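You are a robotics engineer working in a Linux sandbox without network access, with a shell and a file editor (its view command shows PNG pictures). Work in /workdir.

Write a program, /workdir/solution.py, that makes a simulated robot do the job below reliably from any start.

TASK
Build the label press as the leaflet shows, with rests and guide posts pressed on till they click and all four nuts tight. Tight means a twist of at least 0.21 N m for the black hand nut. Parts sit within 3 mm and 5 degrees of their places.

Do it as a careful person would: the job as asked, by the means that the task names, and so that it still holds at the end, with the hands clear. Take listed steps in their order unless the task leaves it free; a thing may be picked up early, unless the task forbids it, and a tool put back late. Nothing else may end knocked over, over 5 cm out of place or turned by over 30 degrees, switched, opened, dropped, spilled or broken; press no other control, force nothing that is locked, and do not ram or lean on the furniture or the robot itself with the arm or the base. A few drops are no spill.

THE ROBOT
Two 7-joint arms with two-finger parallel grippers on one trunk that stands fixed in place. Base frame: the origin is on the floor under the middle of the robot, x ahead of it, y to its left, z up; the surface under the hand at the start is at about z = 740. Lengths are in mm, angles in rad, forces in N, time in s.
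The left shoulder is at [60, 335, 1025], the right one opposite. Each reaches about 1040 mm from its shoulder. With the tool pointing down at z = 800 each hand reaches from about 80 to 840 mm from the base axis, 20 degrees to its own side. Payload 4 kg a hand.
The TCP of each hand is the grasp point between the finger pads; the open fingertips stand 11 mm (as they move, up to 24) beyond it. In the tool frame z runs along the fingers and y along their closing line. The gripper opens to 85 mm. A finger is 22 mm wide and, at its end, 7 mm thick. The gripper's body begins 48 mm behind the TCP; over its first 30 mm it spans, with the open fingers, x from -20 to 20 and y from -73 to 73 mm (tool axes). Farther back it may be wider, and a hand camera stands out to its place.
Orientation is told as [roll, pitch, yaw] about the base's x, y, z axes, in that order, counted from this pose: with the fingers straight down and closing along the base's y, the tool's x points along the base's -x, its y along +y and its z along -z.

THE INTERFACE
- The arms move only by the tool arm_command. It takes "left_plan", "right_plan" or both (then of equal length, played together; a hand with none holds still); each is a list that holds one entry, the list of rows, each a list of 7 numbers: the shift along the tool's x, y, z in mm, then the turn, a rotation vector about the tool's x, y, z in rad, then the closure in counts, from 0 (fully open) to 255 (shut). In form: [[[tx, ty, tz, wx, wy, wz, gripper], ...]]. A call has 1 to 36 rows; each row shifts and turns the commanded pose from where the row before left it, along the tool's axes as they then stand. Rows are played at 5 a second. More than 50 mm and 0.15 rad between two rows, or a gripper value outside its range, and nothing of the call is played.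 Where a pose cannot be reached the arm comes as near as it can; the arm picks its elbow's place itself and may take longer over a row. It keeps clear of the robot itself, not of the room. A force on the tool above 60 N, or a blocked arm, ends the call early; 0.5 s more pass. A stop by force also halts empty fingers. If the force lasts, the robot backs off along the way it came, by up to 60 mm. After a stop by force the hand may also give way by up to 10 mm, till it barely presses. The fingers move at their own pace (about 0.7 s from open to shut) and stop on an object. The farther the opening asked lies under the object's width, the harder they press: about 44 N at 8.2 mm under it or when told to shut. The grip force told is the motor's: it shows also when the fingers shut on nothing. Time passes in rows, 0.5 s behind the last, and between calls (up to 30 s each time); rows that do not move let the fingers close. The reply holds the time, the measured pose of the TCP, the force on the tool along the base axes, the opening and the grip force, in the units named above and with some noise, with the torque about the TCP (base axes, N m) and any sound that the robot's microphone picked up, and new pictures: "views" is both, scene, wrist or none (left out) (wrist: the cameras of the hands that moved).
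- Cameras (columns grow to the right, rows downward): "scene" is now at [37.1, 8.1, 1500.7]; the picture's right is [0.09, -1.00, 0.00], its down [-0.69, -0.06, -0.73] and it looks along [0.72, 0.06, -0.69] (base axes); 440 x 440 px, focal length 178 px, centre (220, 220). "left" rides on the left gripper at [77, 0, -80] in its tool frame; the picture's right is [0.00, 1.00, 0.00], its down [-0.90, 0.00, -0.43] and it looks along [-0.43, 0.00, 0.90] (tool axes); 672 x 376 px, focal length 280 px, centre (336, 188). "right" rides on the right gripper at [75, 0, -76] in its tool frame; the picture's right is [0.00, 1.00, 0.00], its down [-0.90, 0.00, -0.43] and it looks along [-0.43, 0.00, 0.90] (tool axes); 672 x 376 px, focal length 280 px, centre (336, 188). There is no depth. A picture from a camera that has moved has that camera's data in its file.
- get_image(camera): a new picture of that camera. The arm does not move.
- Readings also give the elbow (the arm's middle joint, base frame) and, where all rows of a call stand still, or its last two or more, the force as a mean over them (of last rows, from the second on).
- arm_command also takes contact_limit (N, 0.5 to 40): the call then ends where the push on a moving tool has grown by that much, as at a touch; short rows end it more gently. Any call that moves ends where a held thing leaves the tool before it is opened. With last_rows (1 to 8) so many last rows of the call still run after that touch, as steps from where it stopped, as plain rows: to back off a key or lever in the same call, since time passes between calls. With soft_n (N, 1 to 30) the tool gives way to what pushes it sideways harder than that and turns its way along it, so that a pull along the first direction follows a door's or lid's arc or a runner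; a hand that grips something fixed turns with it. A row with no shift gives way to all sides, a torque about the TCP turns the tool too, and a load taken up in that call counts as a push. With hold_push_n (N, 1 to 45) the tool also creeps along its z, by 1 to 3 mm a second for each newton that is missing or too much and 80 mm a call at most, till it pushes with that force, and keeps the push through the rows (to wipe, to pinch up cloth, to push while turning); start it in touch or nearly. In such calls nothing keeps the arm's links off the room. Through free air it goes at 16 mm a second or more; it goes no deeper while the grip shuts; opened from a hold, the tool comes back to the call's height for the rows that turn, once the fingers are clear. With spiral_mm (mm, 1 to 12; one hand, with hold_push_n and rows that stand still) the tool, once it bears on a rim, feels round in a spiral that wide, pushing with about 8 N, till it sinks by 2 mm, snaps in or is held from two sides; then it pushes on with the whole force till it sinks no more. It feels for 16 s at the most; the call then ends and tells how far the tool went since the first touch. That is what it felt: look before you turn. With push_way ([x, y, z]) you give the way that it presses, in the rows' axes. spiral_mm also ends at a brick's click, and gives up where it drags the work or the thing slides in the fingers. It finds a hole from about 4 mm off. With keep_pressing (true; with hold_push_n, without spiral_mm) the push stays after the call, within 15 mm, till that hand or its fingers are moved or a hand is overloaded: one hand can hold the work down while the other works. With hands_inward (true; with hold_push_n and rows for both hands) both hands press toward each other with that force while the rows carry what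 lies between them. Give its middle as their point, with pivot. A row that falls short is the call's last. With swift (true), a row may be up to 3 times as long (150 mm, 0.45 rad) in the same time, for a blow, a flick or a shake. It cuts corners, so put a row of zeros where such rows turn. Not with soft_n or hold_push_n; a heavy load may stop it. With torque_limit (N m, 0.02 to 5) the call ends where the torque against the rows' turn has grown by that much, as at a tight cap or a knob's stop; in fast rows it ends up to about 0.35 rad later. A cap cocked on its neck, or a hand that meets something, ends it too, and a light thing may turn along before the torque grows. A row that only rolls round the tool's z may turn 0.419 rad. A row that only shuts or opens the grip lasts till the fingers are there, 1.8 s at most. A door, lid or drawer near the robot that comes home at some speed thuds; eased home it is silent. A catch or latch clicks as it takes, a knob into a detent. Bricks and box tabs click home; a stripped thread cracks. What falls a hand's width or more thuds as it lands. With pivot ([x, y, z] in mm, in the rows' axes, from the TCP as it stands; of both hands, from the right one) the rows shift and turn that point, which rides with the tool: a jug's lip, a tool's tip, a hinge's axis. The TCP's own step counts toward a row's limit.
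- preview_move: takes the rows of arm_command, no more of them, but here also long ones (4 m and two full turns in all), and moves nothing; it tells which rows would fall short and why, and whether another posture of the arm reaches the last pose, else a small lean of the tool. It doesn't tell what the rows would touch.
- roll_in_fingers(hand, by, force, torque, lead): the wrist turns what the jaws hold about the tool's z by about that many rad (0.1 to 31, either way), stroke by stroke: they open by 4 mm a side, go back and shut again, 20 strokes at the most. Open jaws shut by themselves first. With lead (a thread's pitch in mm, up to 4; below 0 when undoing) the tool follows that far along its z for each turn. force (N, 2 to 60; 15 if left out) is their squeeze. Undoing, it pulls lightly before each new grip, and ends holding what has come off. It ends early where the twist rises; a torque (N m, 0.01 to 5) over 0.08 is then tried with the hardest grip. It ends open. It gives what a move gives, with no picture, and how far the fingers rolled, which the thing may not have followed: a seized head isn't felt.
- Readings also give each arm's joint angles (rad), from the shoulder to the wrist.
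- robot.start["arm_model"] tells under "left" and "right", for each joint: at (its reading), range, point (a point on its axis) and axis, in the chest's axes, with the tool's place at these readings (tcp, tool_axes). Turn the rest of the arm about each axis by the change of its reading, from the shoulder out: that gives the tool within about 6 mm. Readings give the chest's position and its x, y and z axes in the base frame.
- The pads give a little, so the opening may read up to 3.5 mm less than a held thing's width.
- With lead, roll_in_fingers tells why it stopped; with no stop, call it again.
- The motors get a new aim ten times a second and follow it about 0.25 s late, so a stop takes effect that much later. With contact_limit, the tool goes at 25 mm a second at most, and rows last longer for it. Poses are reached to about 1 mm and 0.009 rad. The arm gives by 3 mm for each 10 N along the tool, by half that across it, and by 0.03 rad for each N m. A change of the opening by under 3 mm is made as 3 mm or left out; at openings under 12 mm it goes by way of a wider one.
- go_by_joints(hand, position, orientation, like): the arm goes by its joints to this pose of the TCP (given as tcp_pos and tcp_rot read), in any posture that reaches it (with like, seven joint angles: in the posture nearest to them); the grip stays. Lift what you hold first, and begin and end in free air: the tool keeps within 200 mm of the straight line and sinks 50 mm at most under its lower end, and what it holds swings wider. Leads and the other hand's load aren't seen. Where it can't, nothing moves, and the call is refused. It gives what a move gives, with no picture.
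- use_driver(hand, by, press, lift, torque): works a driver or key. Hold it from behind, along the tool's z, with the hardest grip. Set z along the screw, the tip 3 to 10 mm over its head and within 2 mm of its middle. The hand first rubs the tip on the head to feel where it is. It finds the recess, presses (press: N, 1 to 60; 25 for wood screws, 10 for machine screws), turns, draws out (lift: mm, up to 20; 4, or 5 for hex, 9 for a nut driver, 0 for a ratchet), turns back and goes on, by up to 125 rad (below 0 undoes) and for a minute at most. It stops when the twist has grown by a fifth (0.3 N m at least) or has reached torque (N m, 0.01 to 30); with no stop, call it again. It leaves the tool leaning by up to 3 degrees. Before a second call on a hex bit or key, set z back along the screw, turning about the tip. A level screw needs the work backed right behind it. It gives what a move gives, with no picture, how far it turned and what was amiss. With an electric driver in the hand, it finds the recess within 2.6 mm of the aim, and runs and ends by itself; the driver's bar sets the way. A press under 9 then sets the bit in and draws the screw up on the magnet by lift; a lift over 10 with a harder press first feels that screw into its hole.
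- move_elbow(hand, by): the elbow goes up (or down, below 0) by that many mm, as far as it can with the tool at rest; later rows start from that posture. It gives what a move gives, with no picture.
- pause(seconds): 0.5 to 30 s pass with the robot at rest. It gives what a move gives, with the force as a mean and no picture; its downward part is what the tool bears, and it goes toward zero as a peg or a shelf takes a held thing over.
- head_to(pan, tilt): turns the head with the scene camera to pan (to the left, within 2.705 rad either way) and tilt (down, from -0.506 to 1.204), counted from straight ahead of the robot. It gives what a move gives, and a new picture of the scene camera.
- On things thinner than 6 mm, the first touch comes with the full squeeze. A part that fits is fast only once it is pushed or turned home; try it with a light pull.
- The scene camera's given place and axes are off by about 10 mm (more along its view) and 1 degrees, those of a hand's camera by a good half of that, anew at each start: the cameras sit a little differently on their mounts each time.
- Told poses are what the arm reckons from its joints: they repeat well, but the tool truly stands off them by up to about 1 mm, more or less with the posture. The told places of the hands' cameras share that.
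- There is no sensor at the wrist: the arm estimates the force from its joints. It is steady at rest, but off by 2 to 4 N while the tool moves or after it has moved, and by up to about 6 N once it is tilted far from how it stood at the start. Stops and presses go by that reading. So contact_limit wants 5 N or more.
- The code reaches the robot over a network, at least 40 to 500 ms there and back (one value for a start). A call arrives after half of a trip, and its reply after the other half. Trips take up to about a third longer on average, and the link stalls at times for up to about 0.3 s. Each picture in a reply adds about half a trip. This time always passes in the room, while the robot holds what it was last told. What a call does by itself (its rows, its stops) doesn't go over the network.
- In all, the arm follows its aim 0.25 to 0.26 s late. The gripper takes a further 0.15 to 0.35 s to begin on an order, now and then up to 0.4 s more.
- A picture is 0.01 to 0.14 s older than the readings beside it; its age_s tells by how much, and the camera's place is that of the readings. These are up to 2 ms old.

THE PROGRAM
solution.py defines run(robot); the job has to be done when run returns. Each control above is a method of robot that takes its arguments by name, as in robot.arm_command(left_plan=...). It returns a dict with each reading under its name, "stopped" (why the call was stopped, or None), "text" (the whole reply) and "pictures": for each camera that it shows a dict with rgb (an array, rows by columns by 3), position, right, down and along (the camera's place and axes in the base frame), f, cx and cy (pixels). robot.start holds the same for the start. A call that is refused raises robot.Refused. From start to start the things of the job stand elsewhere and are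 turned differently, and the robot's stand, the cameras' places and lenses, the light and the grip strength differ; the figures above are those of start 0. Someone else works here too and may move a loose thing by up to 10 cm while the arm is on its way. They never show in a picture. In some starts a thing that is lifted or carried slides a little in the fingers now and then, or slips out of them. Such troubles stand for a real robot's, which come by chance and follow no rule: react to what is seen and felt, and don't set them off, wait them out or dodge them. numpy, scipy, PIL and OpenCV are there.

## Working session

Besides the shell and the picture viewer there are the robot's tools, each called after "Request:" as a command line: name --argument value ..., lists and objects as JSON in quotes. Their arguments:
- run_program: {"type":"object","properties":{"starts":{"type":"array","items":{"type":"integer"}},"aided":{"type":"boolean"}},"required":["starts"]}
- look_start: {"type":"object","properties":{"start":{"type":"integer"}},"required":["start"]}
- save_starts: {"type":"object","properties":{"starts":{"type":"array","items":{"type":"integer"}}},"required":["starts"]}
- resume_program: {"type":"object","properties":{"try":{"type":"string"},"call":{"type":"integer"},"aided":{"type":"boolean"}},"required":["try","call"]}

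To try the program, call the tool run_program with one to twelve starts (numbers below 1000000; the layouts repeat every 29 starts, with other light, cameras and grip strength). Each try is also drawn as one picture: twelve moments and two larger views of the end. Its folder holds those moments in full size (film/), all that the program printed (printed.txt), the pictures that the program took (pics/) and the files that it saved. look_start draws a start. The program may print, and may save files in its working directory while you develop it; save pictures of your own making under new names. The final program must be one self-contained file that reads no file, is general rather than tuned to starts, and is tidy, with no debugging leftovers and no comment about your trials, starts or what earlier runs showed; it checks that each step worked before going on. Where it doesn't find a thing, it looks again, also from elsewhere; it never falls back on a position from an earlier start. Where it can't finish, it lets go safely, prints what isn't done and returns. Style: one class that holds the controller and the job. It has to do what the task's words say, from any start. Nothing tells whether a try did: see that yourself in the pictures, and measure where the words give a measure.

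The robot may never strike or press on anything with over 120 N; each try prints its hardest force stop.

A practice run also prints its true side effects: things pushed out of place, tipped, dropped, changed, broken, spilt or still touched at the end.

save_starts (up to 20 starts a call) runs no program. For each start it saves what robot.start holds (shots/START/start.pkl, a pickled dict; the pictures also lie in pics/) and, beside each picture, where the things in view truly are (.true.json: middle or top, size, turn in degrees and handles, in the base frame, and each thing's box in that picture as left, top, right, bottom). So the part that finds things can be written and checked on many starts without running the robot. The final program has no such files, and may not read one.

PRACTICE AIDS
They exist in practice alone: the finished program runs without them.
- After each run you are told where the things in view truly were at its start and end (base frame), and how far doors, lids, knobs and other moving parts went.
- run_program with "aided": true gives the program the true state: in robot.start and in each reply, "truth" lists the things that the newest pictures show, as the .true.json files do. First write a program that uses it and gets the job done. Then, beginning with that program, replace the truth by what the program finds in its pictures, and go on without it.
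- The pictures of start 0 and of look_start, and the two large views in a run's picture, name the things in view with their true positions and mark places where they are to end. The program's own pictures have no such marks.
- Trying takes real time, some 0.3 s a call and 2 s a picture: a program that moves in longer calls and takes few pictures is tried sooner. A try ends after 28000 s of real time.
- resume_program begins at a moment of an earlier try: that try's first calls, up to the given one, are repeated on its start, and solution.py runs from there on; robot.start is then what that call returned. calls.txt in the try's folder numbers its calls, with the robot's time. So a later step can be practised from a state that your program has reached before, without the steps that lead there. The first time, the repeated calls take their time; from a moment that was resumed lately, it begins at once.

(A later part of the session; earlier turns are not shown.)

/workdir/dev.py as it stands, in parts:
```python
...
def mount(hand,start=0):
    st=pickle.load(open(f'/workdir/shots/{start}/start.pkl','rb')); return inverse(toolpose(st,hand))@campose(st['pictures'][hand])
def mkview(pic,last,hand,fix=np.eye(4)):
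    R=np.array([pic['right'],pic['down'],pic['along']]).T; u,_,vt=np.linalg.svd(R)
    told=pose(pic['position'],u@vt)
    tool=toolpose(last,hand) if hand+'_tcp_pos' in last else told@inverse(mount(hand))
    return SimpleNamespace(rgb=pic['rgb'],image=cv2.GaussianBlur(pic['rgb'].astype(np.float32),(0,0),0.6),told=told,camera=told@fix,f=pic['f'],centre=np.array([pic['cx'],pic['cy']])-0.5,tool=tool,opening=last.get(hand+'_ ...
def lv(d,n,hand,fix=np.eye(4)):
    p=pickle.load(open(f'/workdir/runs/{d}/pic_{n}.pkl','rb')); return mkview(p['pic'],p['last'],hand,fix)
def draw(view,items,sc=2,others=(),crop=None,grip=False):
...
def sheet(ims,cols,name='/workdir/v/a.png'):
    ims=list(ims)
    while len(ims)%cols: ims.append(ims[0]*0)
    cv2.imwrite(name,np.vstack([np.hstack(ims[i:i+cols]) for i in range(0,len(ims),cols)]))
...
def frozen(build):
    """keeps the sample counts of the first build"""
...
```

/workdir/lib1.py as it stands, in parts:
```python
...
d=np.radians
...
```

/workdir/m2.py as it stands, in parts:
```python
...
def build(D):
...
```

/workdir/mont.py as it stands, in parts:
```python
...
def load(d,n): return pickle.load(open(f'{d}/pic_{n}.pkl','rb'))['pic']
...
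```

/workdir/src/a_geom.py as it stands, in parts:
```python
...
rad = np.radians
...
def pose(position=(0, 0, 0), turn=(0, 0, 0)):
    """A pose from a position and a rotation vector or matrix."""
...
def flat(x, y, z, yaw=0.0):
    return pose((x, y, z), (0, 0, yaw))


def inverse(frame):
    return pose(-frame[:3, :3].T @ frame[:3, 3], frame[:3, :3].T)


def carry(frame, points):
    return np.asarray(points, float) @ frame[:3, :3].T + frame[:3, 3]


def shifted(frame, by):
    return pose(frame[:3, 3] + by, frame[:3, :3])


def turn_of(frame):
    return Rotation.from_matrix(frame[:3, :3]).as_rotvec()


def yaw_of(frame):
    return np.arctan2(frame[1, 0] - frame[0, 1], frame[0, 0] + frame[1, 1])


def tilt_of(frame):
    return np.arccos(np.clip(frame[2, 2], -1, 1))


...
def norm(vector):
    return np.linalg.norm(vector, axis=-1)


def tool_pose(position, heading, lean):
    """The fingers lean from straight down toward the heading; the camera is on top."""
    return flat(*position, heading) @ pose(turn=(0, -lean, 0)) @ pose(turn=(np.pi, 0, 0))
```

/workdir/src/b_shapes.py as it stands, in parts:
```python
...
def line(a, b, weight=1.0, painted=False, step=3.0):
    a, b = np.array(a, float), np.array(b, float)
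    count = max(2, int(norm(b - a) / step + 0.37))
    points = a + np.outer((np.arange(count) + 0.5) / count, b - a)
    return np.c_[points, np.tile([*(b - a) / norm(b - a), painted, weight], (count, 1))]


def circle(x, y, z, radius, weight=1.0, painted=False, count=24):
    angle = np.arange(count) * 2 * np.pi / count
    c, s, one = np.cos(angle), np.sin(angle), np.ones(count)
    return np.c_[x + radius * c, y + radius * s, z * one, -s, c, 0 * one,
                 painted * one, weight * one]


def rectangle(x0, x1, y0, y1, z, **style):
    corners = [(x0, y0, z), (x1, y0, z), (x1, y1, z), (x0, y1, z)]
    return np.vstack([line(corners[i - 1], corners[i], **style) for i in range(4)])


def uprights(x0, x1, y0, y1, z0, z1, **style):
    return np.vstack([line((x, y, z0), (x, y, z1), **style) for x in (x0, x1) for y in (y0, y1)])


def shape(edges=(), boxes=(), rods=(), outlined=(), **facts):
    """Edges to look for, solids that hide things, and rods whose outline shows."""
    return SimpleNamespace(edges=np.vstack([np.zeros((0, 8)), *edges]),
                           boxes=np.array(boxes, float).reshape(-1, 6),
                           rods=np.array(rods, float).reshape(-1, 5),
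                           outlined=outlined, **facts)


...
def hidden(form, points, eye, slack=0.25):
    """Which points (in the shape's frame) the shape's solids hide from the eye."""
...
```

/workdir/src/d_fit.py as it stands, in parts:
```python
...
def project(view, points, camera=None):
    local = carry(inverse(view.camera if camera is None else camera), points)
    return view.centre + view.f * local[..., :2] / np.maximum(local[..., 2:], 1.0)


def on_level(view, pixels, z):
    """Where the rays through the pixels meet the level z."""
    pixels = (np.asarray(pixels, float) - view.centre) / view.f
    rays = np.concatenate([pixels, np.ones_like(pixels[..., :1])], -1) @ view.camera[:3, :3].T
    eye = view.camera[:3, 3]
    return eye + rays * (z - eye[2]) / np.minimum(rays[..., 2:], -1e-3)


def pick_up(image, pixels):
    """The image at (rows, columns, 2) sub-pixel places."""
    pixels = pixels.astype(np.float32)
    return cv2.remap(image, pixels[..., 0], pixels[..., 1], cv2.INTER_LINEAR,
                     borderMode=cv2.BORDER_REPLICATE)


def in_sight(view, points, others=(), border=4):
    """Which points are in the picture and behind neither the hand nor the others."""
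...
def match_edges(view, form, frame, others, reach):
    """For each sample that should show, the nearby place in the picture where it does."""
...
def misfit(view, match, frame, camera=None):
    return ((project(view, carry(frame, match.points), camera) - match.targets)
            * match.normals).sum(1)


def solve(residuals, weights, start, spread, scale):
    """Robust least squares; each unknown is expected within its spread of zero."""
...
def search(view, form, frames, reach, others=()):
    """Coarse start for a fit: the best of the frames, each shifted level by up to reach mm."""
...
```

View /workdir/v/a.png

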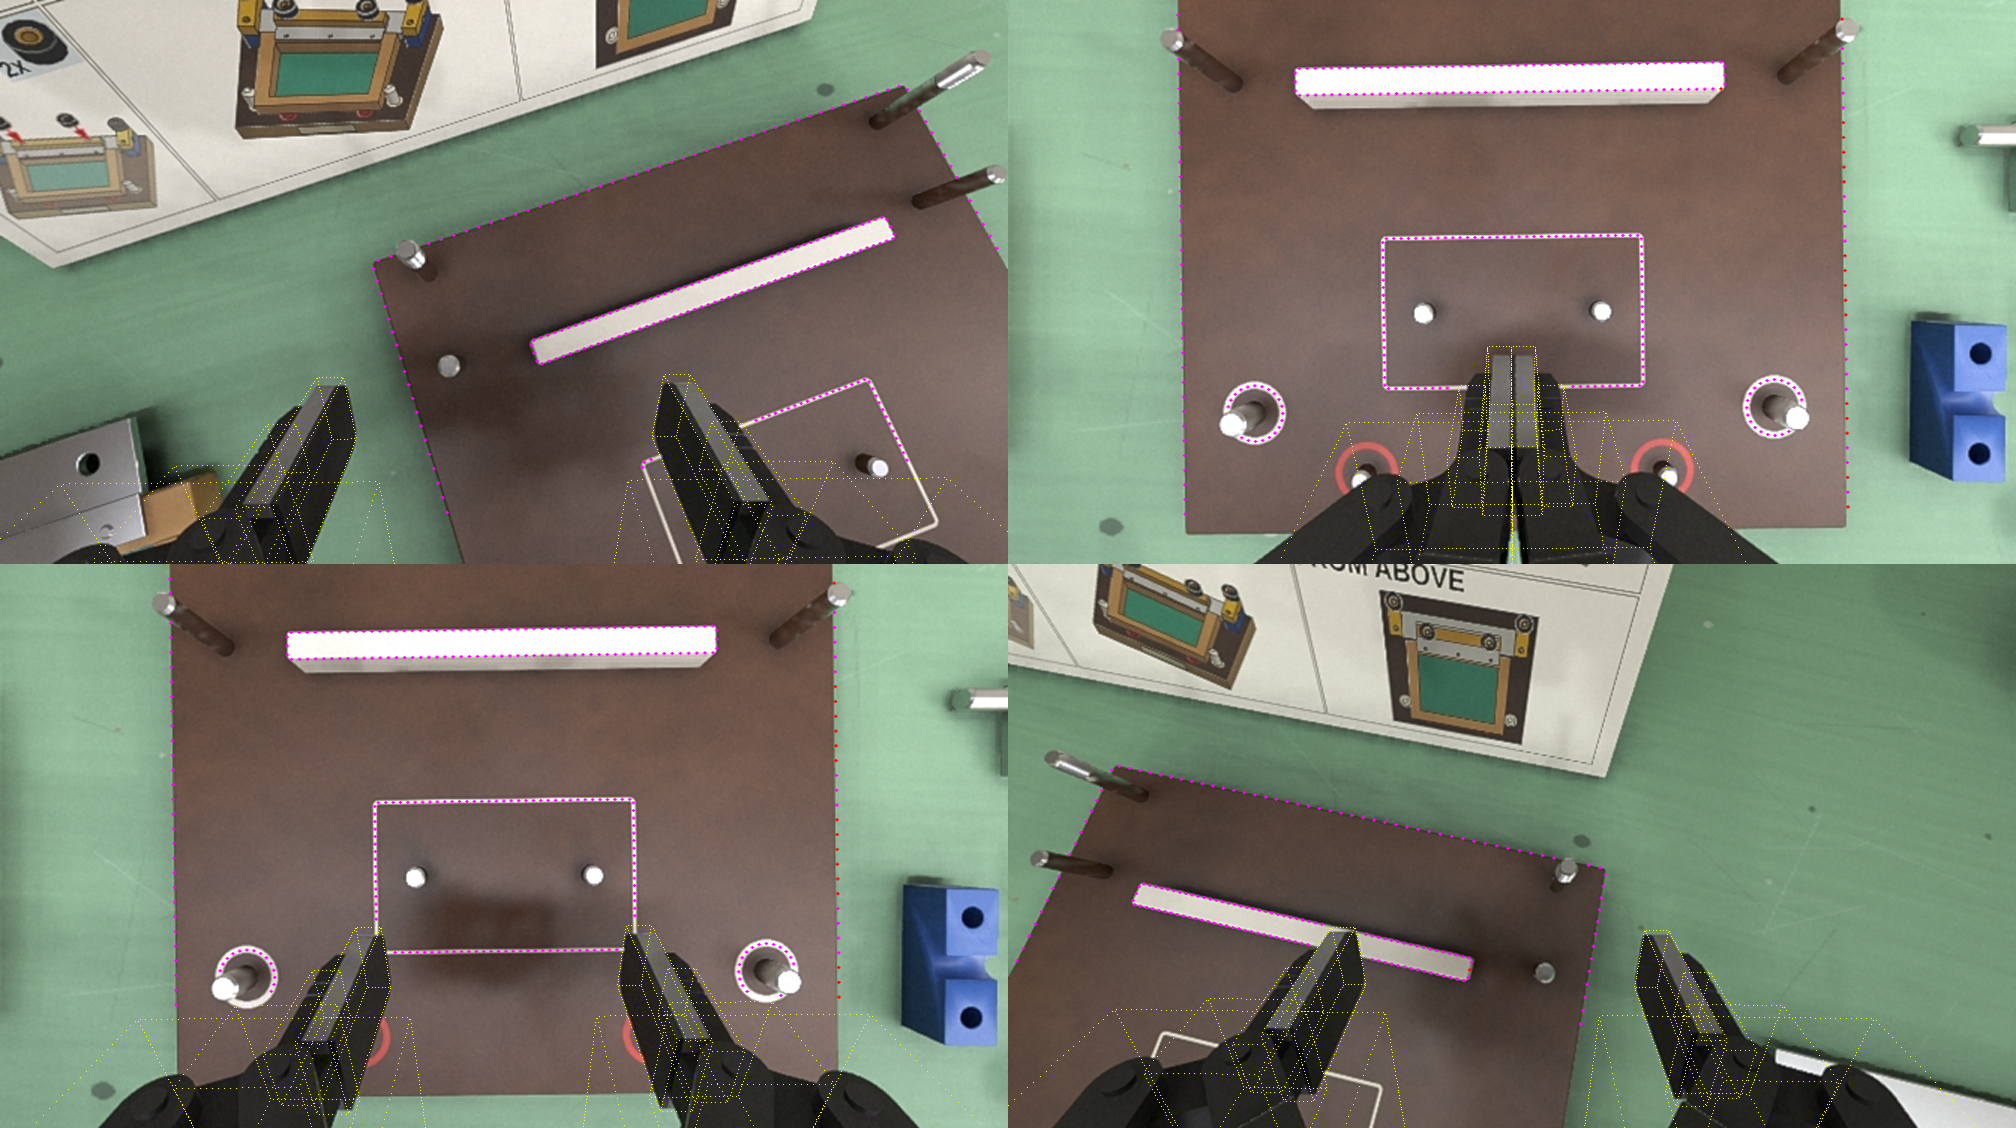

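```bash
cd /workdir; cat > m4.py <<'E'
from dev import *
import sys
C=pickle.load(open('fix0.pkl','rb'))
def L(r,n): return lv('004_start0' if r==4 else '005_start0',n,'left',C['left'])
def Rr(r,n): return lv('004_start0' if r==4 else '005_start0',n,'right',C['right'])
def slab(x0,x1,y0,y1,z0,z1): return [rectangle(x0,x1,y0,y1,z1),rectangle(x0,x1,y0,y1,z0,weight=.4)]
def platen(d): return shape(slab(-d.X,d.X,-d.Y,d.Y,0,d.H)+[circle(0,s*d.y,d.H,d.r) for s in (-1,1)],[(-d.X,d.X,-d.Y,d.Y,0,d.H)])
def top(d): return shape(slab(-d.X,d.X,-d.Y,d.Y,0,d.H)+[circle(s*d.x,0,d.H,d.r) for s in (-1,1)],[(-d.X,d.X,-d.Y,d.Y,0,d.H)])
def block(d): return shape([rectangle(d.g,d.X,-d.Y,d.Y,d.H),rectangle(-d.X,-d.g,-d.Y,d.Y,d.H),rectangle(-d.X,d.X,-d.Y,d.Y,0,weight=.4)]+[circle(s*d.x,0,d.H,d.r) for s in (-1,1)],[(-d.X,d.X,-d.Y,d.Y,0,d.H)])
def rest(d): return shape([circle(0,0,d.H,d.R),circle(0,0,0,d.R)],rods=[(0,0,d.R,0,d.H)])
def post(d): return shape([circle(0,0,d.h,d.R),circle(0,0,0,d.R),circle(0,0,d.H,d.r)],rods=[(0,0,d.R,0,d.h)])
def nut(d): return shape([circle(0,0,d.H,d.R),circle(0,0,0,d.R),circle(0,0,d.H2,d.r),circle(0,0,d.H2,d.r2)],rods=[(0,0,d.R,0,d.H)])
def bar(d): return shape([rectangle(-21,d.X,-d.Y,d.Y,d.H)]+[circle(d.x,s*d.y,d.Z,d.r) for s in (-1,1)]+[circle(d.x,s*d.y,d.H,d.r0) for s in (-1,1)]+[line((d.ax+k*d.ar,s*(d.Y+2),d.az),(d.ax+k*d.ar,s*(d.aY-1),d.az),step=2) for s in (-1,1) for k in (-1,1)],[(-21,d.X,-d.Y,d.Y,0,d.H)],[(d.x,s*d.y,4,0,d.Z-1) for s in (-1,1)])
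def screen(d): return shape([rectangle(-93,d.X,-d.Y,d.Y,d.H),rectangle(d.i0,d.i1,-d.iy,d.iy,d.H),line((-93,-d.Y,0),(-93,d.Y,0)),rectangle(d.f0,d.f1,-d.fy,d.fy,d.fz)]+[circle(d.x,s*d.y,d.fz,d.r) for s in (-1,1)],[(-93,d.X,-d.Y,d.Y,0,d.H),(d.f0,d.f1,-d.fy,d.fy,d.H,d.fz)])
jobs={
'platen':(platen,dict(X=28,Y=50,H=9.5,y=35,r=4.5),[(L(4,12),570,260,10),(L(5,11),570,260,10),(L(5,12),570,260,10),(L(4,13),570,260,10)]),
'strip':(platen,dict(X=9.5,Y=75,H=10,y=55,r=4.5),[(L(4,13),595,-4,24),(L(5,12),595,-4,24),(L(4,8),595,-4,24)]),
'top':(top,dict(X=33,Y=11,H=14,x=21,r=4.5),[(v,*p) for v in (Rr(5,18),Rr(5,19),Rr(4,15),Rr(4,17)) for p in ((764,-330,-10),(715,-399,7))]),
'block':(block,dict(X=33,Y=11,H=20,x=21,r=4.5,g=5),[(v,*p) for v in (Rr(5,15),Rr(4,15),Rr(4,17),Rr(4,16)) for p in ((738,-208,2),(751,-278,6))]+[(Rr(5,18),726,-213,2),(Rr(5,19),726,-213,2)]),
'rest':(rest,dict(R=9,H=12),[(v,*p,0) for v in (L(4,12),L(5,11)) for p in ((568,344),(618,365))]),
'post':(post,dict(R=9.5,H=30,h=26,r=4.5),[(v,591,153,0) for v in (L(4,12),L(5,11),L(5,12),L(4,13))]+[(Rr(4,16),552,-130,0),(L(4,13),552,-130,0)]),
'nut':(nut,dict(R=14.7,H=16,H2=16,r=7.5,r2=4),[(v,*p,0) for v in (Rr(4,15),Rr(4,17),Rr(4,16)) for p in ((677,-271),(685,-327))]+[(Rr(4,16),606,-203,0),(Rr(5,19),685,-327,0),(Rr(5,20),606,-203,0)]),
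'bar':(bar,dict(X=21,Y=100,H=12,x=-5,y=55,Z=37,r=3.5,r0=4,ax=8,ar=4,az=6,aY=124),[(v,847,-337,2) for v in (Rr(4,14),Rr(4,15),Rr(4,17),Rr(5,16),Rr(5,17),Rr(5,19))]),
'screen':(screen,dict(X=62,Y=95,H=18,i0=-71,i1=40,iy=73,f0=43,f1=93,fy=75,fz=20,x=78,y=55,r=4.5),[(v,776,325,2) for v in (L(4,8),L(4,9),L(4,11),L(4,12),L(5,9),L(5,10))]),
}
ims=[]
for name in sys.argv[1:] or jobs:
    b,D,inst=jobs[name]; build=frozen(lambda D:b(SimpleNamespace(**D))); keys=list(D); n=len(keys)
    F0=[search(v,build(D),[flat(x,y,740.3,rad(a))],6) for v,x,y,a in inst]
    x=np.zeros(n+4*len(inst)); sp=np.r_[[2]*n,[2,2,.1,.02]*len(inst)]
    un=lambda x:(build({k:D[k]+x[i] for i,k in enumerate(keys)}),[F@flat(*x[n+4*i:n+4*i+4]) for i,F in enumerate(F0)])
    for reach in ((8,8,6,5) if name in('bar','screen') else ())+(4,4,3,3,2,2,1.5,1.5):
        form,Fs=un(x); M=[match_edges(i[0],form,F,(),reach) for i,F in zip(inst,Fs)]
        def res(x):
            form,Fs=un(x); out=[]
            for i,m,F in zip(inst,M,Fs):
                m.points=form.edges[m.index,:3]; out.append(misfit(i[0],m,F))
            return np.concatenate(out)
        x=solve(res,np.concatenate([m.weights for m in M]),x,sp,max(.8,reach/2))
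    print(name,{k:round(float(D[k]+x[i]),2) for i,k in enumerate(keys)},round(np.median(abs(res(x))),2))
    form,Fs=un(x)
    if name in('bar','screen'): ims+=[draw(inst[i][0],[(form,Fs[i])],2,crop=600) for i in (2,3,4)]
sheet(ims,3)
E
python3 m4.py
```

```text
platen {'X': 27.92, 'Y': 49.94, 'H': 8.72, 'y': 34.96, 'r': 4.44} 0.12
strip {'X': 9.42, 'Y': 74.68, 'H': 8.8, 'y': 54.94, 'r': 4.66} 0.09
top {'X': 32.83, 'Y': 10.91, 'H': 13.4, 'x': 20.93, 'r': 4.47} 0.11
block {'X': 32.82, 'Y': 10.85, 'H': 19.39, 'x': 20.94, 'r': 4.45, 'g': 5.17} 0.11
rest {'R': 8.95, 'H': 10.13} 0.09
post {'R': 9.5, 'H': 29.81, 'h': 24.8, 'r': 4.46} 0.1
nut {'R': 14.87, 'H': 14.19, 'H2': 14.49, 'r': 7.46, 'r2': 4.31} 0.16Traceback (most recent call last):
  File "/workdir/m4.py", line 40, in <module>
    print(name,{k:round(float(D[k]+x[i]),2) for i,k in enumerate(keys)},round(np.median(abs(res(x))),2))
                                                                                            ~~~^^^
  File "/workdir/m4.py", line 37, in res
    m.points=form.edges[m.index,:3]; out.append(misfit(i[0],m,F))
             ~~~~~~~~~~^^^^^^^^^^^^
IndexError: index 298 is out of bounds for axis 0 with size 298
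```

```bash
cd /workdir; sed -i 's/^import sys/import sys,dev\nline=lambda *a,**k: dev.line(*a,**k)/' m4.py; python3 m4.py bar screen
```

```text
bar {'X': 21.03, 'Y': 99.74, 'H': 9.41, 'x': -5.27, 'y': 55.02, 'Z': 35.46, 'r': 3.23, 'r0': 4.0, 'ax': 11.59, 'ar': 1.85, 'az': 7.12, 'aY': 124.0} 0.18
screen {'X': 58.21, 'Y': 94.76, 'H': 16.8, 'i0': -73.35, 'i1': 38.66, 'iy': 75.13, 'f0': 42.76, 'f1': 92.48, 'fy': 74.55, 'fz': 17.59, 'x': 78.53, 'y': 54.81, 'r': 4.47} 0.13
```

View /workdir/v/a.png

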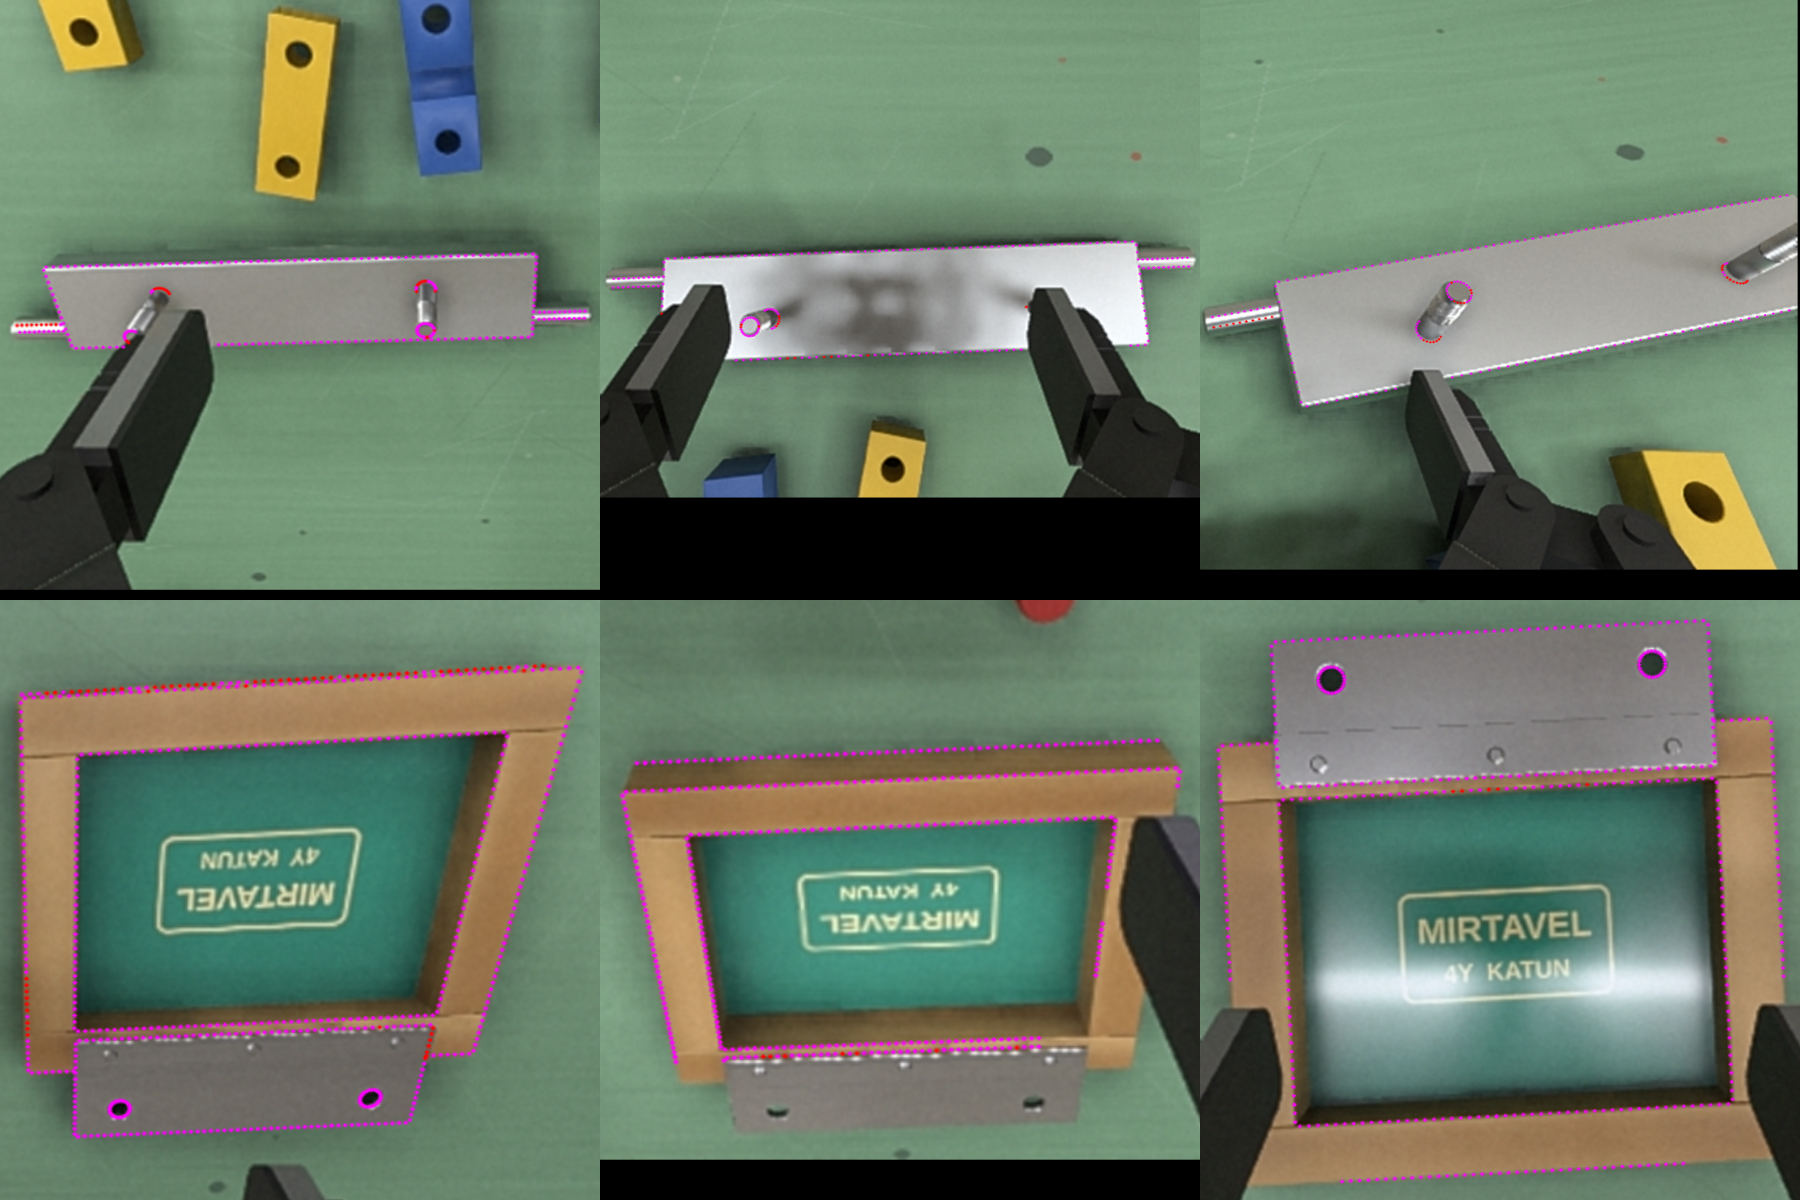

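```bash
cd /workdir; cat > m5.py <<'E'
from dev import *
for s in range(0,29,2):
    st=pickle.load(open(f'shots/{s}/start.pkl','rb')); out=[]
    for h in ('left','right'):
        v=mkview(st['pictures'][h],st,h); im=v.image
        g=(im[...,1]>1.12*im[...,0])&(im[...,1]>1.05*im[...,2])&(im[...,1]>60)
        g=cv2.morphologyEx(g.astype(np.uint8),cv2.MORPH_OPEN,np.ones((5,5)))>0
        P=on_level(v,np.argwhere(g)[:,::-1],740)
        med=np.median(im[g],0)
        out.append(f"{h} x0 {np.percentile(P[abs(P[:,1]-(200 if h=='left' else -200))<50,0],0.1):.0f} y {np.percentile(P[:,1],0.05):.0f} {np.percentile(P[:,1],99.95):.0f} col {med[1]:.0f} {med[0]/med[1]:.2f} {med[2]/med[1]:.2f} noise {np.median(abs(v.rgb[...,1]-cv2.blur(v.rgb[...,1].astype(np.float32),(5,5)))[g]):.2f}")
    print(s,' | '.join(out))
E
python3 m5.py
```

```text
0 left x0 519 y -598 652 col 158 0.79 0.83 noise 1.40 | right x0 518 y -630 476 col 160 0.78 0.81 noise 1.20
2 left x0 509 y -590 638 col 153 0.78 0.78 noise 1.24 | right x0 502 y -634 450 col 147 0.80 0.76 noise 1.84
4 left x0 515 y -463 654 col 174 0.76 0.84 noise 1.20 | right x0 509 y -651 393 col 176 0.78 0.84 noise 1.76
6 left x0 512 y -528 656 col 151 0.79 0.77 noise 1.84 | right x0 510 y -647 536 col 141 0.79 0.75 noise 1.76
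8 left x0 508 y -487 638 col 137 0.76 0.78 noise 1.04 | right x0 507 y -648 197 col 144 0.77 0.79 noise 1.28
10 left x0 515 y -618 651 col 148 0.79 0.78 noise 1.12 | right x0 515 y -664 632 col 201 0.82 0.77 noise 1.40
12 left x0 509 y -619 643 col 142 0.83 0.75 noise 1.16 | right x0 511 y -636 388 col 144 0.85 0.73 noise 1.36
14 left x0 513 y -639 632 col 159 0.81 0.77 noise 2.00 | right x0 504 y -665 428 col 148 0.81 0.75 noise 0.92
16 left x0 517 y -639 663 col 143 0.77 0.75 noise 1.40 | right x0 508 y -646 603 col 138 0.78 0.76 noise 1.12
18 left x0 509 y -612 641 col 137 0.82 0.74 noise 0.92 | right x0 509 y -639 616 col 155 0.84 0.75 noise 0.76
20 left x0 507 y -297 633 col 128 0.73 0.79 noise 0.80 | right x0 512 y -654 488 col 164 0.79 0.75 noise 1.68
22 left x0 513 y -432 647 col 117 0.80 0.75 noise 1.20 | right x0 514 y -657 430 col 138 0.79 0.76 noise 1.44
24 left x0 515 y -499 634 col 134 0.79 0.75 noise 1.56 | right x0 513 y -660 504 col 143 0.79 0.76 noise 1.04
26 left x0 511 y -381 633 col 141 0.78 0.77 noise 1.04 | right x0 514 y -651 528 col 172 0.79 0.77 noise 1.88
28 left x0 503 y -492 659 col 146 0.81 0.76 noise 0.92 | right x0 504 y -650 442 col 140 0.79 0.79 noise 1.20
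```

```bash
cd /workdir; cat > src/c_parts.py <<'E'
# ---------------------------------------------------------------- the press and its parts
# Each part's frame: x toward the back of the press, y to the left, z up from its underside.
# The board's frame lies in its top face. A grip is (x, y, z of the fingers' lowest corner,
# heading, width); "period" is the turn about z after which a part is the same again.

TABLE = 740.0
BOARD_TOP = TABLE + 25.5
TABLE_AREA = (505.0, 1000.0, -650.0, 650.0)
QUARTER = np.pi / 2
ROUND = rad(15)


def board_shape():
    edges = [rectangle(-119.6, 119.6, -134.6, 134.6, 0, step=6),
             rectangle(-60.5, 0.5, -52.5, 52.5, 0, painted=True),
             rectangle(53, 63, -80, 80, 14, weight=0.5)]
    rods = []
    for side in (-1, 1):
        edges += [circle(-95, side * 60, 0, 11.3, painted=True),
                  circle(-70, side * 105.5, 0, 11.3, painted=True)]
        for x, y, radius, height in ((-30, 35, 4, 6.5), (-95, 60, 4, 6.5), (-70, 105.5, 5, 14),
                                     (64, 112, 4, 31.5), (106, 112, 4, 45.5)):
            rods.append((x, side * y, radius, 0, height))
            edges.append(circle(x, side * y, height, radius - 0.5, weight=0.3, count=12))
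    boxes = [(-120, 120, -135, 135, TABLE - BOARD_TOP, 0), (53, 63, -80, 80, 0, 14)]
    return shape(edges, boxes, rods, name="press board", colour="brown", count=1,
                 face=0.0, period=2 * np.pi)


def slab_shape(x, y, height, holes, groove=None, **facts):
    """A block with two through holes; groove is the level of the face that has one."""
    edges = [uprights(-x, x, -y, y, 0, height, weight=0.4)]
    for z in (0, height):
        spans = ((-x, -5.2), (5.2, x)) if z == groove else ((-x, x),)
        edges += [rectangle(*span, -y, y, z, step=2.5) for span in spans]
        edges += [circle(*hole, z, 4.5) for hole in holes]
    return shape(edges, [(-x, x, -y, y, 0, height)], face=height, period=np.pi, **facts)


def round_shape(radius, height, circles=(), **facts):
    edges = [circle(0, 0, z, r, count=32) for z, r in ((0, radius), (height, radius), *circles)]
    rods = [(0, 0, radius, 0, height)]
    return shape(edges, rods=rods + [(0, 0, r, height, z) for z, r in circles if z > height],
                 outlined=rods, face=height, period=ROUND, **facts)


def bar_shape():
    edges = [rectangle(-21, 21, -100, 100, 10)]
    boxes, rods = [(-21, 21, -100, 100, 0, 10), (8, 16, -124, 124, 1, 9)], []
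    for side in (-1, 1):
        edges += [circle(-5, side * 55, 36, 3.4, count=16)]
        edges += [line((x, side * 103, 5), (x, side * 122, 5), weight=0.5) for x in (8, 16)]
        rods.append((-5, side * 55, 4, 10, 36))
    grips = [(-6.5, side * 55, 12, heading, 8) for side in (-1, 1) for heading in (0, np.pi)]
    return shape(edges, boxes, rods, name="hinge bar", colour="steel", count=1, face=10.0,
                 period=2 * np.pi, grips=grips)


def screen_shape():
    edges = [rectangle(-93, 58.5, -95, 95, 17, step=5), rectangle(-73.3, 38.7, -75, 75, 17, step=5),
             rectangle(43, 92.6, -74.7, 74.7, 17.8, step=5)]
    edges += [circle(78.6, side * 55, 17.8, 4.5) for side in (-1, 1)]
    boxes = [(-93, -73.3, -95, 95, 0, 17), (38.7, 58.5, -95, 95, 0, 17), (-93, 58.5, 75, 95, 0, 17),
             (-93, 58.5, -95, -75, 0, 17), (43, 92.6, -75, 75, 15, 17.8)]
    grips = [(-5 * way, side * 85, 3.5, heading, 20)
             for side in (-1, 1) for way, heading in ((1, 0), (-1, np.pi))]
    return shape(edges, boxes, name="printing screen", colour="wood", count=1, face=17.0,
                 period=2 * np.pi, grips=grips)


BOARD = board_shape()
BAR = bar_shape()
SCREEN = screen_shape()
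PLATEN = slab_shape(28, 50, 9, [(0, -35), (0, 35)], name="white platen", colour="white", count=1,
                    grips=[(0, -4, 1.8, QUARTER, 56)])
STRIP = slab_shape(9.5, 74.8, 9.3, [(0, -55), (0, 55)], name="brass strip", colour="yellow", count=1,
                   grips=[(0, -4, 1.8, QUARTER, 19)])
BLOCK = slab_shape(33, 11, 20, [(-21, 0), (21, 0)], groove=20, name="blue bearing block",
                   colour="blue", count=2, grips=[(-6, 0, 2.5, 0, 22), (0, -6, 2.5, QUARTER, 66)])
TOP = slab_shape(33, 11, 14, [(-21, 0), (21, 0)], groove=0, name="yellow bearing top",
                 colour="yellow", count=2, grips=[(15, 0, 2, 0, 22), (0, -5, 2, QUARTER, 66)])
REST = round_shape(9, 10.5, name="red rubber rest", colour="red", count=2,
                   grips=[(-1.5, 0, 2, 0, 18)])
POST = round_shape(9.5, 25, [(30, 4.5)], name="white guide post", colour="white", count=2,
                   grips=[(-4, 0, 5, 0, 19)])
NUT = round_shape(14.8, 15, [(15, 7.5), (15, 4.3)], name="black hand nut", colour="black", count=4,
                  grips=[(-11, 0, 3, 0, 29.5)])
PARTS = (SCREEN, BAR, PLATEN, STRIP, BLOCK, TOP, NUT, POST, REST)


E
cat > src/e_find.py <<'E'
# ---------------------------------------------------------------- finding parts by colour

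def colour_masks(view):
    """One mask for each colour of part, with the light's cast and level taken from the table."""
    if view.masks is None:
        r, g, b = np.moveaxis(view.image + 1, 2, 0)
        table = (r < 0.92 * g) & (r > 0.62 * g) & (b < 0.95 * g) & (b > 0.62 * g) & (g > 60)
        level = np.median(view.image[table], 0) if table.mean() > 0.01 else (120, 152, 117)
        r, g, b = 0.79 * r / level[0], g / level[1], 0.77 * b / level[2]
        grey = (np.abs(r / g - 1.02) < 0.13) & (np.abs(b / g - 0.98) < 0.16)
        yellow = (r > 0.95 * g) & (r < 1.7 * g) & (b < 0.62 * g) & (b < 0.5 * r) & (g > 0.25)
        masks = {
            "table": table,
            "brown": (r > 1.12 * g) & (r < 1.7 * g) & (b > 0.7 * g) & (g < 0.9) & (g > 0.15),
            "wood": (r > 1.1 * g) & (r < 1.6 * g) & (b < 0.8 * g) & (b > 0.35 * g) & (g > 0.45),
            "steel": grey & (g > 0.45),
            "white": grey & (g > 0.8),
            "yellow": yellow,
            "blue": (b > 1.25 * g) & (b > 1.6 * r),
            "red": (r > 1.9 * g) & (r > 0.45),
            "black": (grey & (g < 0.75)) | ((np.maximum(r, g) < 0.25) & (r < 1.2 * g)),
        }
        view.masks = {name: mask.astype(np.float32) for name, mask in masks.items()}
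    return view.masks


def shadow(form, frame, points):
    """Which of the (n, 2) places lie under a shape that has this pose."""
    back = inverse(frame)
    below = np.c_[points, np.full(len(points), frame[2, 3] - 200)]
    return hidden(form, carry(back, below), carry(back, frame[:3, 3] + (0, 0, 1e6)), slack=0)


def radius_of(form):
    return norm(form.edges[:, :2]).max()


def colour_peaks(view, form, stance, face, others):
    """Poses at which a shape's footprint covers its colour, seen on the level face.
    The stance is the shape's pose over the origin; it is tried in all turns about z."""
    size = norm(form.edges[:, :3]).max()
    cell = max(1.5, size / 30)
    x0, x1, y0, y1 = TABLE_AREA
    grid = np.stack(np.meshgrid(np.arange(x0 - 50, x1, cell), np.arange(y0, y1, cell), [face],
                                indexing="ij"), -1)[:, :, 0]
    pixels = project(view, grid)
    inside = ((pixels > 0) & (pixels < view.image.shape[1::-1])).all(2)
    if not inside.any():
        return []
    window = np.ix_(inside.any(1), inside.any(0))
    grid, pixels, inside = grid[window], pixels[window], inside[window]
    colour = pick_up(colour_masks(view)[form.colour], pixels) * inside
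    coloured = colour > 0
    colour[coloured] *= in_sight(view, grid[coloured], others)
    ticks = np.arange(-int(size / cell) - 3, int(size / cell) + 4) * cell
    around = np.stack(np.meshgrid(ticks, ticks, indexing="ij"), -1).reshape(-1, 2)
    period = form.period if tilt_of(stance) % np.pi < 0.01 else 2 * np.pi
    yaws = np.arange(0, period - 0.01, ROUND if size < 40 else rad(6))
    scores = []
    for yaw in yaws:
        core = shadow(form, flat(0, 0, 0, yaw) @ stance, around).astype(np.float32)
        core = core.reshape(len(ticks), -1)
        rim = cv2.dilate(core, np.ones((7, 7))) - core
        scores.append(cv2.filter2D(colour, -1, core / core.sum() - 0.6 * rim / rim.sum(),
                                   borderType=cv2.BORDER_CONSTANT))
    score, best = np.max(scores, 0), np.argmax(scores, 0)
    peaks = []
    while len(peaks) < form.count + 3 and score.max() > 0.3:
        at = np.unravel_index(score.argmax(), score.shape)
        peaks.append(flat(*grid[at][:2], 0, yaws[best[at]]) @ stance)
        score[norm(grid - grid[at]) < max(12, 0.3 * size)] = 0
    return peaks


def colour_share(view, form, frame, others=()):
    """How much of what should show of a shape has the shape's colour."""
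    points = surface_of(form)
    points = points[~hidden(form, points, carry(inverse(frame), view.camera[:3, 3]))]
    points = carry(frame, points)
    points = points[in_sight(view, points, others)]
    if not len(points):
        return 0.0
    return pick_up(colour_masks(view)[form.colour], project(view, points)[None]).mean()


def refit(view, form, frame, reach, others=()):
    """A part that lies flat, looked for within reach mm of the frame."""
    about = pose(frame[:3, 3])
    upright_round = form.period == ROUND and tilt_of(frame) % np.pi < 0.1
    step = 0 if upright_round else 1.5 / radius_of(form)
    turns = np.arange(-3, 4) * step if step else [0]
    frame = search(view, form, [about @ flat(0, 0, 0, a) @ inverse(about) @ frame for a in turns],
                   reach, others)
    return fit([view], form, frame, (3, 3, 0.2, 0, 0, step), others, about=pose(frame[:3, 3]))


def detect(view, form, others=(), stance=None):
    """All parts of a kind that the view shows: (merit, pose), best first."""
    if stance is None:
        stance = pose((0, 0, BOARD_TOP if form is BOARD else TABLE))
    face = stance[2, 3] + form.face
    found = []
    for peak in colour_peaks(view, form, stance, face, others):
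        turns = (0, np.pi) if form.period > np.pi else (0,)
        frame, share, count = max((refit(view, form, peak @ flat(0, 0, 0, turn), 7, others)
                                   for turn in turns), key=lambda result: result[1])
        colour = colour_share(view, form, frame, others)
        if share > 0.7 and count > 0.3 * form.edges[:, 7].sum() and colour > 0.35:
            found.append((share * share * count, frame))
    return sorted(found, key=lambda item: -item[0])


E
cat >> src/b_shapes.py <<'E'
def surface_of(form, step=3.0):
    """Points all over a shape's solids."""
    if not hasattr(form, "surface"):
        points = []
        for box in form.boxes:
            ticks = [np.linspace(a, b, int((b - a) / step) + 2) for a, b in box.reshape(3, 2)]
            grid = np.stack(np.meshgrid(*ticks), -1).reshape(-1, 3)
            points.append(grid[((grid == box[::2]) | (grid == box[1::2])).any(1)])
        for x, y, radius, z0, z1 in form.rods:
            rings = [(z, radius) for z in np.linspace(z0, z1, int((z1 - z0) / step) + 2)]
            rings += [(z, r) for z in (z0, z1) for r in np.arange(1, radius, step)]
            points += [circle(x, y, z, r, count=int(2 * r) + 4)[:, :3] for z, r in rings]
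        form.surface = np.vstack(points)
    return form.surface


def distance_to(form, frame, points):
    """The least distance from the points to a shape's solids; below zero inside them."""
    points = carry(inverse(frame), points)[:, None]
    boxes, rods = form.boxes, form.rods
    beyond_box = np.maximum(boxes[:, ::2] - points, points - boxes[:, 1::2])
    beyond_rod = np.dstack([norm(points[..., :2] - rods[:, :2]) - rods[:, 2],
                            np.maximum(rods[:, 3] - points[..., 2], points[..., 2] - rods[:, 4])])
    return min((norm(np.maximum(beyond, 0)) + np.minimum(beyond.max(2), 0)).min(initial=1e3)
               for beyond in (beyond_box, beyond_rod))


E
sed -i 's/tensor=None/tensor=None,masks=None/' dev.py
cat > m6.py <<'E'
from dev import *
import time
C=pickle.load(open('fix0.pkl','rb'))
for r,n,h in [('004_start0',8,'left'),('004_start0',12,'left'),('004_start0',13,'left'),('004_start0',14,'right'),('004_start0',16,'right'),('005_start0',9,'left'),('005_start0',11,'left'),('005_start0',12,'left'),('005_start0',16,'right'),('005_start0',18,'right'),('005_start0',13,'right')]:
    v=lv(r,n,h,C[h]); t=time.time(); out=[]
    for form in (BOARD,)+PARTS:
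        for m,F in detect(v,form):
            _,q,c=fit([v],form,F,(1,1,0,0,0,0),reaches=(1.5,))
            out.append(f"{form.name.split()[-1]} {F[0,3]:.0f},{F[1,3]:.0f},{np.degrees(yaw_of(F)):.0f} q{q:.2f} c{colour_share(v,form,F):.2f}")
    print(r,n,round(time.time()-t,1),' | '.join(out))
E
python3 m6.py
```

```text
004_start0 8 2.9 board 798,-7,4 q0.98 c0.76 | bar 848,-316,2 q0.81 c0.68 | block 739,-206,2 q0.99 c0.73 | block 752,-276,7 q0.97 c0.74 | nut 678,-270,0 q0.90 c0.40 | post 592,154,0 q0.92 c0.81 | rest 619,366,0 q1.00 c0.59
004_start0 12 2.0 platen 571,261,10 q1.00 c0.97 | post 592,154,0 q0.86 c0.64 | rest 569,345,0 q1.00 c0.53 | rest 619,366,0 q0.98 c0.56
004_start0 13 2.5 strip 595,-3,24 q1.00 c0.75 | strip 589,11,24 q0.78 c0.68 | strip 605,-25,24 q0.71 c0.64 | block 752,-277,6 q0.98 c0.84 | nut 678,-271,0 q0.95 c0.42 | nut 607,-202,0 q0.90 c0.39 | post 552,-130,0 q0.90 c0.65 | post 592,153,0 q0.88 c0.76
004_start0 14 2.3 bar 847,-336,3 q0.95 c0.80 | block 737,-207,2 q0.99 c0.70 | block 750,-277,7 q0.90 c0.62 | top 763,-328,170 q0.99 c0.81 | top 715,-397,7 q0.98 c0.74
004_start0 16 1.7 strip 595,-13,24 q0.71 c0.64 | block 735,-207,3 q0.92 c0.67 | nut 675,-270,0 q0.88 c0.38 | nut 630,-386,0 q0.84 c0.38 | nut 683,-327,0 q0.77 c0.41 | post 550,-131,0 q0.91 c0.71
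005_start0 9 1.7 
005_start0 11 1.5 platen 571,261,10 q0.79 c0.81 | post 592,154,0 q0.90 c0.50 | rest 619,366,0 q1.00 c0.58 | rest 569,345,0 q0.98 c0.52
005_start0 12 1.3 platen 572,257,10 q0.73 c0.75 | strip 596,-3,24 q1.00 c0.65 | strip 589,13,24 q0.71 c0.57 | post 592,153,0 q0.97 c0.66
005_start0 16 1.4 bar 846,-335,3 q0.82 c0.93
005_start0 18 1.6 bar 847,-300,2 q0.70 c0.53 | block 725,-211,2 q0.93 c0.78 | top 763,-328,170 q1.00 c0.73 | top 715,-397,7 q0.96 c0.74
005_start0 13 2.2 
```

```bash
cd /workdir; cat > src/f_arm.py <<'E'
# ---------------------------------------------------------------- the arms' reach

SIDE = {"left": 1, "right": -1}
WRIST = 309.5
REACH = 718.0
LEAN = rad(25)


def heading_of(tool):
    return np.arctan2(tool[0, 1], -tool[1, 1])


def stretch(hand, tool):
    """How far the wrist stands from the shoulder; infinite beyond the last joint's range."""
    arm = carry(tool, (0, 0, -WRIST)) - (60, 335 * SIDE[hand], 1025)
    twisted = abs(heading_of(tool) - np.arctan2(arm[1], arm[0])) > rad(150)
    return np.inf if twisted else norm(arm)


def between(start, goal, share):
    """A tool pose on the way from start to goal; the heading never passes the back."""
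    a, b = heading_of(start), heading_of(goal)
    first, last = flat(0, 0, 0, -a) @ start, flat(0, 0, 0, -b) @ goal
    turn = flat(0, 0, 0, a + share * (b - a)) @ first @ pose(turn=share * turn_of(inverse(first) @ last))
    return pose(start[:3, 3] + share * (goal[:3, 3] - start[:3, 3]), turn[:3, :3])


def way(start, goal, step):
    """Tool poses, one for each row, at most step mm apart; long ways begin and end slowly."""
    turn = sum(norm(turn_of(inverse(between(start, goal, s)) @ between(start, goal, s + 0.25)))
               for s in (0, 0.25, 0.5, 0.75))
    count = max(1, int(np.ceil(max(norm(goal[:3, 3] - start[:3, 3]) / step, turn / 0.13))))
    sizes = np.ones(count) if step < 10 else np.array([0.4, *np.ones(count), 0.3])
    return [between(start, goal, share) for share in np.cumsum(sizes) / sizes.sum()]


def closure_for(opening):
    return float(np.clip(np.interp(opening, (0, 18.4, 35.2, 52.4, 68.3, 85),
                                   (255, 200, 150, 100, 50, 0)), 0, 255))


def camera_pose(picture):
    axes = np.array([picture["right"], picture["down"], picture["along"]]).T
    return pose(picture["position"], Rotation.from_matrix(axes).as_matrix())


E
cat > src/g_ctl.py <<'E'
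class PressBuilder:
    """Drives the two arms and builds the press."""

    def __init__(self, robot):
        self.robot = robot
        self.reading = robot.start
        self.aim = {hand: self.tool(hand) for hand in SIDE}
        self.closure = {hand: 0.0 for hand in SIDE}
        self.mount = {hand: inverse(self.tool(hand)) @ camera_pose(robot.start["pictures"][hand])
                      for hand in SIDE}
        self.offset = {hand: np.eye(4) for hand in SIDE}
        self.board = None
        self.loose = []
        self.fitted = []

    # ------------------------------------------------------------ moving

    def tool(self, hand):
        turn = Rotation.from_euler("xyz", self.reading[hand + "_tcp_rot"]).as_matrix()
        return pose(self.reading[hand + "_tcp_pos"], turn @ np.diag([-1.0, 1.0, -1.0]))

    def opening(self, hand):
        return self.reading[hand + "_opening"]

    def call(self, control, **arguments):
        """Works a control; gives why it stopped early, or None."""
        self.reading = getattr(self.robot, control)(**arguments)
        return self.reading["stopped"]

    def play(self, ways, **options):
        """Takes each hand through its tool poses, one a row; gives why it stopped, or None."""
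        count = max(len(poses) for poses in ways.values())
        for first in range(0, count, 36):
            plans = {}
            for hand, poses in ways.items():
                rows = []
                for index in range(first, min(first + 36, count)):
                    goal = poses[min(index, len(poses) - 1)]
                    step = inverse(self.aim[hand]) @ goal
                    rows.append([*map(float, step[:3, 3]), *map(float, turn_of(step)),
                                 self.closure[hand]])
                    self.aim[hand] = goal
                plans[hand + "_plan"] = [rows]
            stopped = self.call("arm_command", **plans, **options)
            for hand in ways:
                if stopped or norm((self.tool(hand) - self.aim[hand])[:3, 3]) > 15:
                    self.aim[hand] = self.tool(hand)
            if stopped:
                return stopped
        return None

    def move(self, hand, *goals, step=42.0, **options):
        poses = [self.aim[hand]]
        for goal in goals:
            poses += way(poses[-1], goal, step)
        return self.play({hand: poses[1:] + poses[-1:]}, **options)

    def set_jaws(self, hand, opening):
        self.closure[hand] = closure_for(opening)
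        self.play({hand: [self.aim[hand]]})

    def home(self, hand):
        return tool_pose((560, 400 * SIDE[hand], 950), 0, LEAN)

    # ------------------------------------------------------------ looking

    def look(self, hand):
        picture = self.robot.get_image(camera=hand)["pictures"][hand]
        told = camera_pose(picture)
        return SimpleNamespace(
            image=cv2.GaussianBlur(picture["rgb"].astype(np.float32), (0, 0), 0.6),
            f=picture["f"], centre=np.array([picture["cx"], picture["cy"]]) - 0.5, grain=4.0,
            told=told, camera=told @ self.offset[hand], tool=told @ inverse(self.mount[hand]),
            opening=self.opening(hand), tensor=None, masks=None)

    def viewpoint(self, hand, target, distance, heading=0.0, lean=LEAN):
        """A tool pose whose camera looks at the target, or from as near to there as it can."""
        tool = tool_pose((0, 0, 0), heading, lean)
        tool = shifted(tool, target - carry(tool @ self.mount[hand], (0, 0, distance)))
        toward = np.array([60, 335 * SIDE[hand], 0]) - tool[:3, 3] * (1, 1, 0)
        for back in range(0, 400, 5):
            nearer = shifted(tool, back * toward / norm(toward))
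            if stretch(hand, nearer) < REACH - 10:
                break
        return nearer

    def get_ready(self):
        """Turns the hands so that their cameras ride on top and look straight down."""
        for hand, side in SIDE.items():
            goal = self.home(hand)
            angles = Rotation.from_matrix(goal[:3, :3] @ np.diag([-1.0, 1.0, -1.0])).as_euler("xyz")
            self.call("go_by_joints", hand=hand, position=goal[:3, 3].tolist(),
                      orientation=angles.tolist(), like=[0, 0.4, 0, 1.8, 0, 0.5, 0])
            self.aim[hand] = self.tool(hand)

E
cat > devwrap.py <<'E'

# ================= development wrapper
import pickle as _pk, time as _time, os as _os
np.set_printoptions(precision=2,suppress=True,linewidth=200)
class Dev(PressBuilder):
    nview=0; ncall=0; verbose=True
    def call(self,control,**k):
        s=super().call(control,**k); r=self.reading; self.ncall+=1
        hands=[h for h in SIDE if h+'_plan' in k or k.get('hand')==h]
        extra=[l for l in r['text'].split('\n') if not l.startswith(('left_','right_','chest','head','time_s','left joints','right joints'))]
        if self.verbose:
            for h in hands:
                T=self.tool(h); n=len(k[h+'_plan'][0]) if h+'_plan' in k else control
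                print(f"  #{self.ncall} {r['time_s']} {h[0]} {n} {np.round(T[:3,3],1)} hd {np.degrees(heading_of(T)):.0f} err {np.round((T-self.aim[h])[:3,3],1)} F {r[h+'_force']} T {r[h+'_torque']} op {r[h+'_opening']}/{r[h+'_gripper_force']} el {r[h+'_joint angles'][3]:.2f}",' '.join(extra)[:400])
        return s
    def look(self,hand):
        v=super().look(hand); self.ncall+=1; self.nview+=1; v.n=self.nview; v.hand=hand; v.call=self.ncall
        _pk.dump(dict({k:x for k,x in vars(v).items() if k not in('image','tensor','masks')},board=self.board,world=[(p.form.name,p.frame) for p in self.loose],fitted=[(p.form.name,p.place) for p in self.fitted]),open(f'view_{self.nview}.pkl','wb'))
        if self.verbose: print(f"  #{self.ncall} view {self.nview} {hand}")
        return v
E
cat > build.sh <<'E'
#!/bin/bash
cd /workdir; cat src/a_geom.py src/b_shapes.py src/c_parts.py src/d_fit.py src/e_find.py src/f_arm.py src/g_ctl.py $(ls src/h_*.py 2>/dev/null) "$@" > solution.py; python3 -c "import ast;ast.parse(open('/workdir/solution.py').read())"
E
chmod +x build.sh
cat > t1.py <<'E'
def run(robot):
    b=Dev(robot); b.get_ready()
    for h in SIDE: print(b.reading[h+'_joint angles'])
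    for h,s in SIDE.items():
        for x,y in ((620,360),(810,330)):
            b.move(h,b.viewpoint(h,(x,s*y,TABLE),290)); b.look(h)
        for (x,y),dist,hd,lean in (((770,0),290,-15,25),((740,0),200,-70,25),((770,0),220,20,45),((730,30),190,-30,8),((770,0),170,-20,30),((600,40),250,-20,25)):
            b.move(h,b.viewpoint(h,(x,s*y,BOARD_TOP),dist,rad(hd*s),rad(lean))); b.look(h)
        b.move(h,b.home(h))
E
./build.sh devwrap.py t1.py
```

```text
(no output)
```

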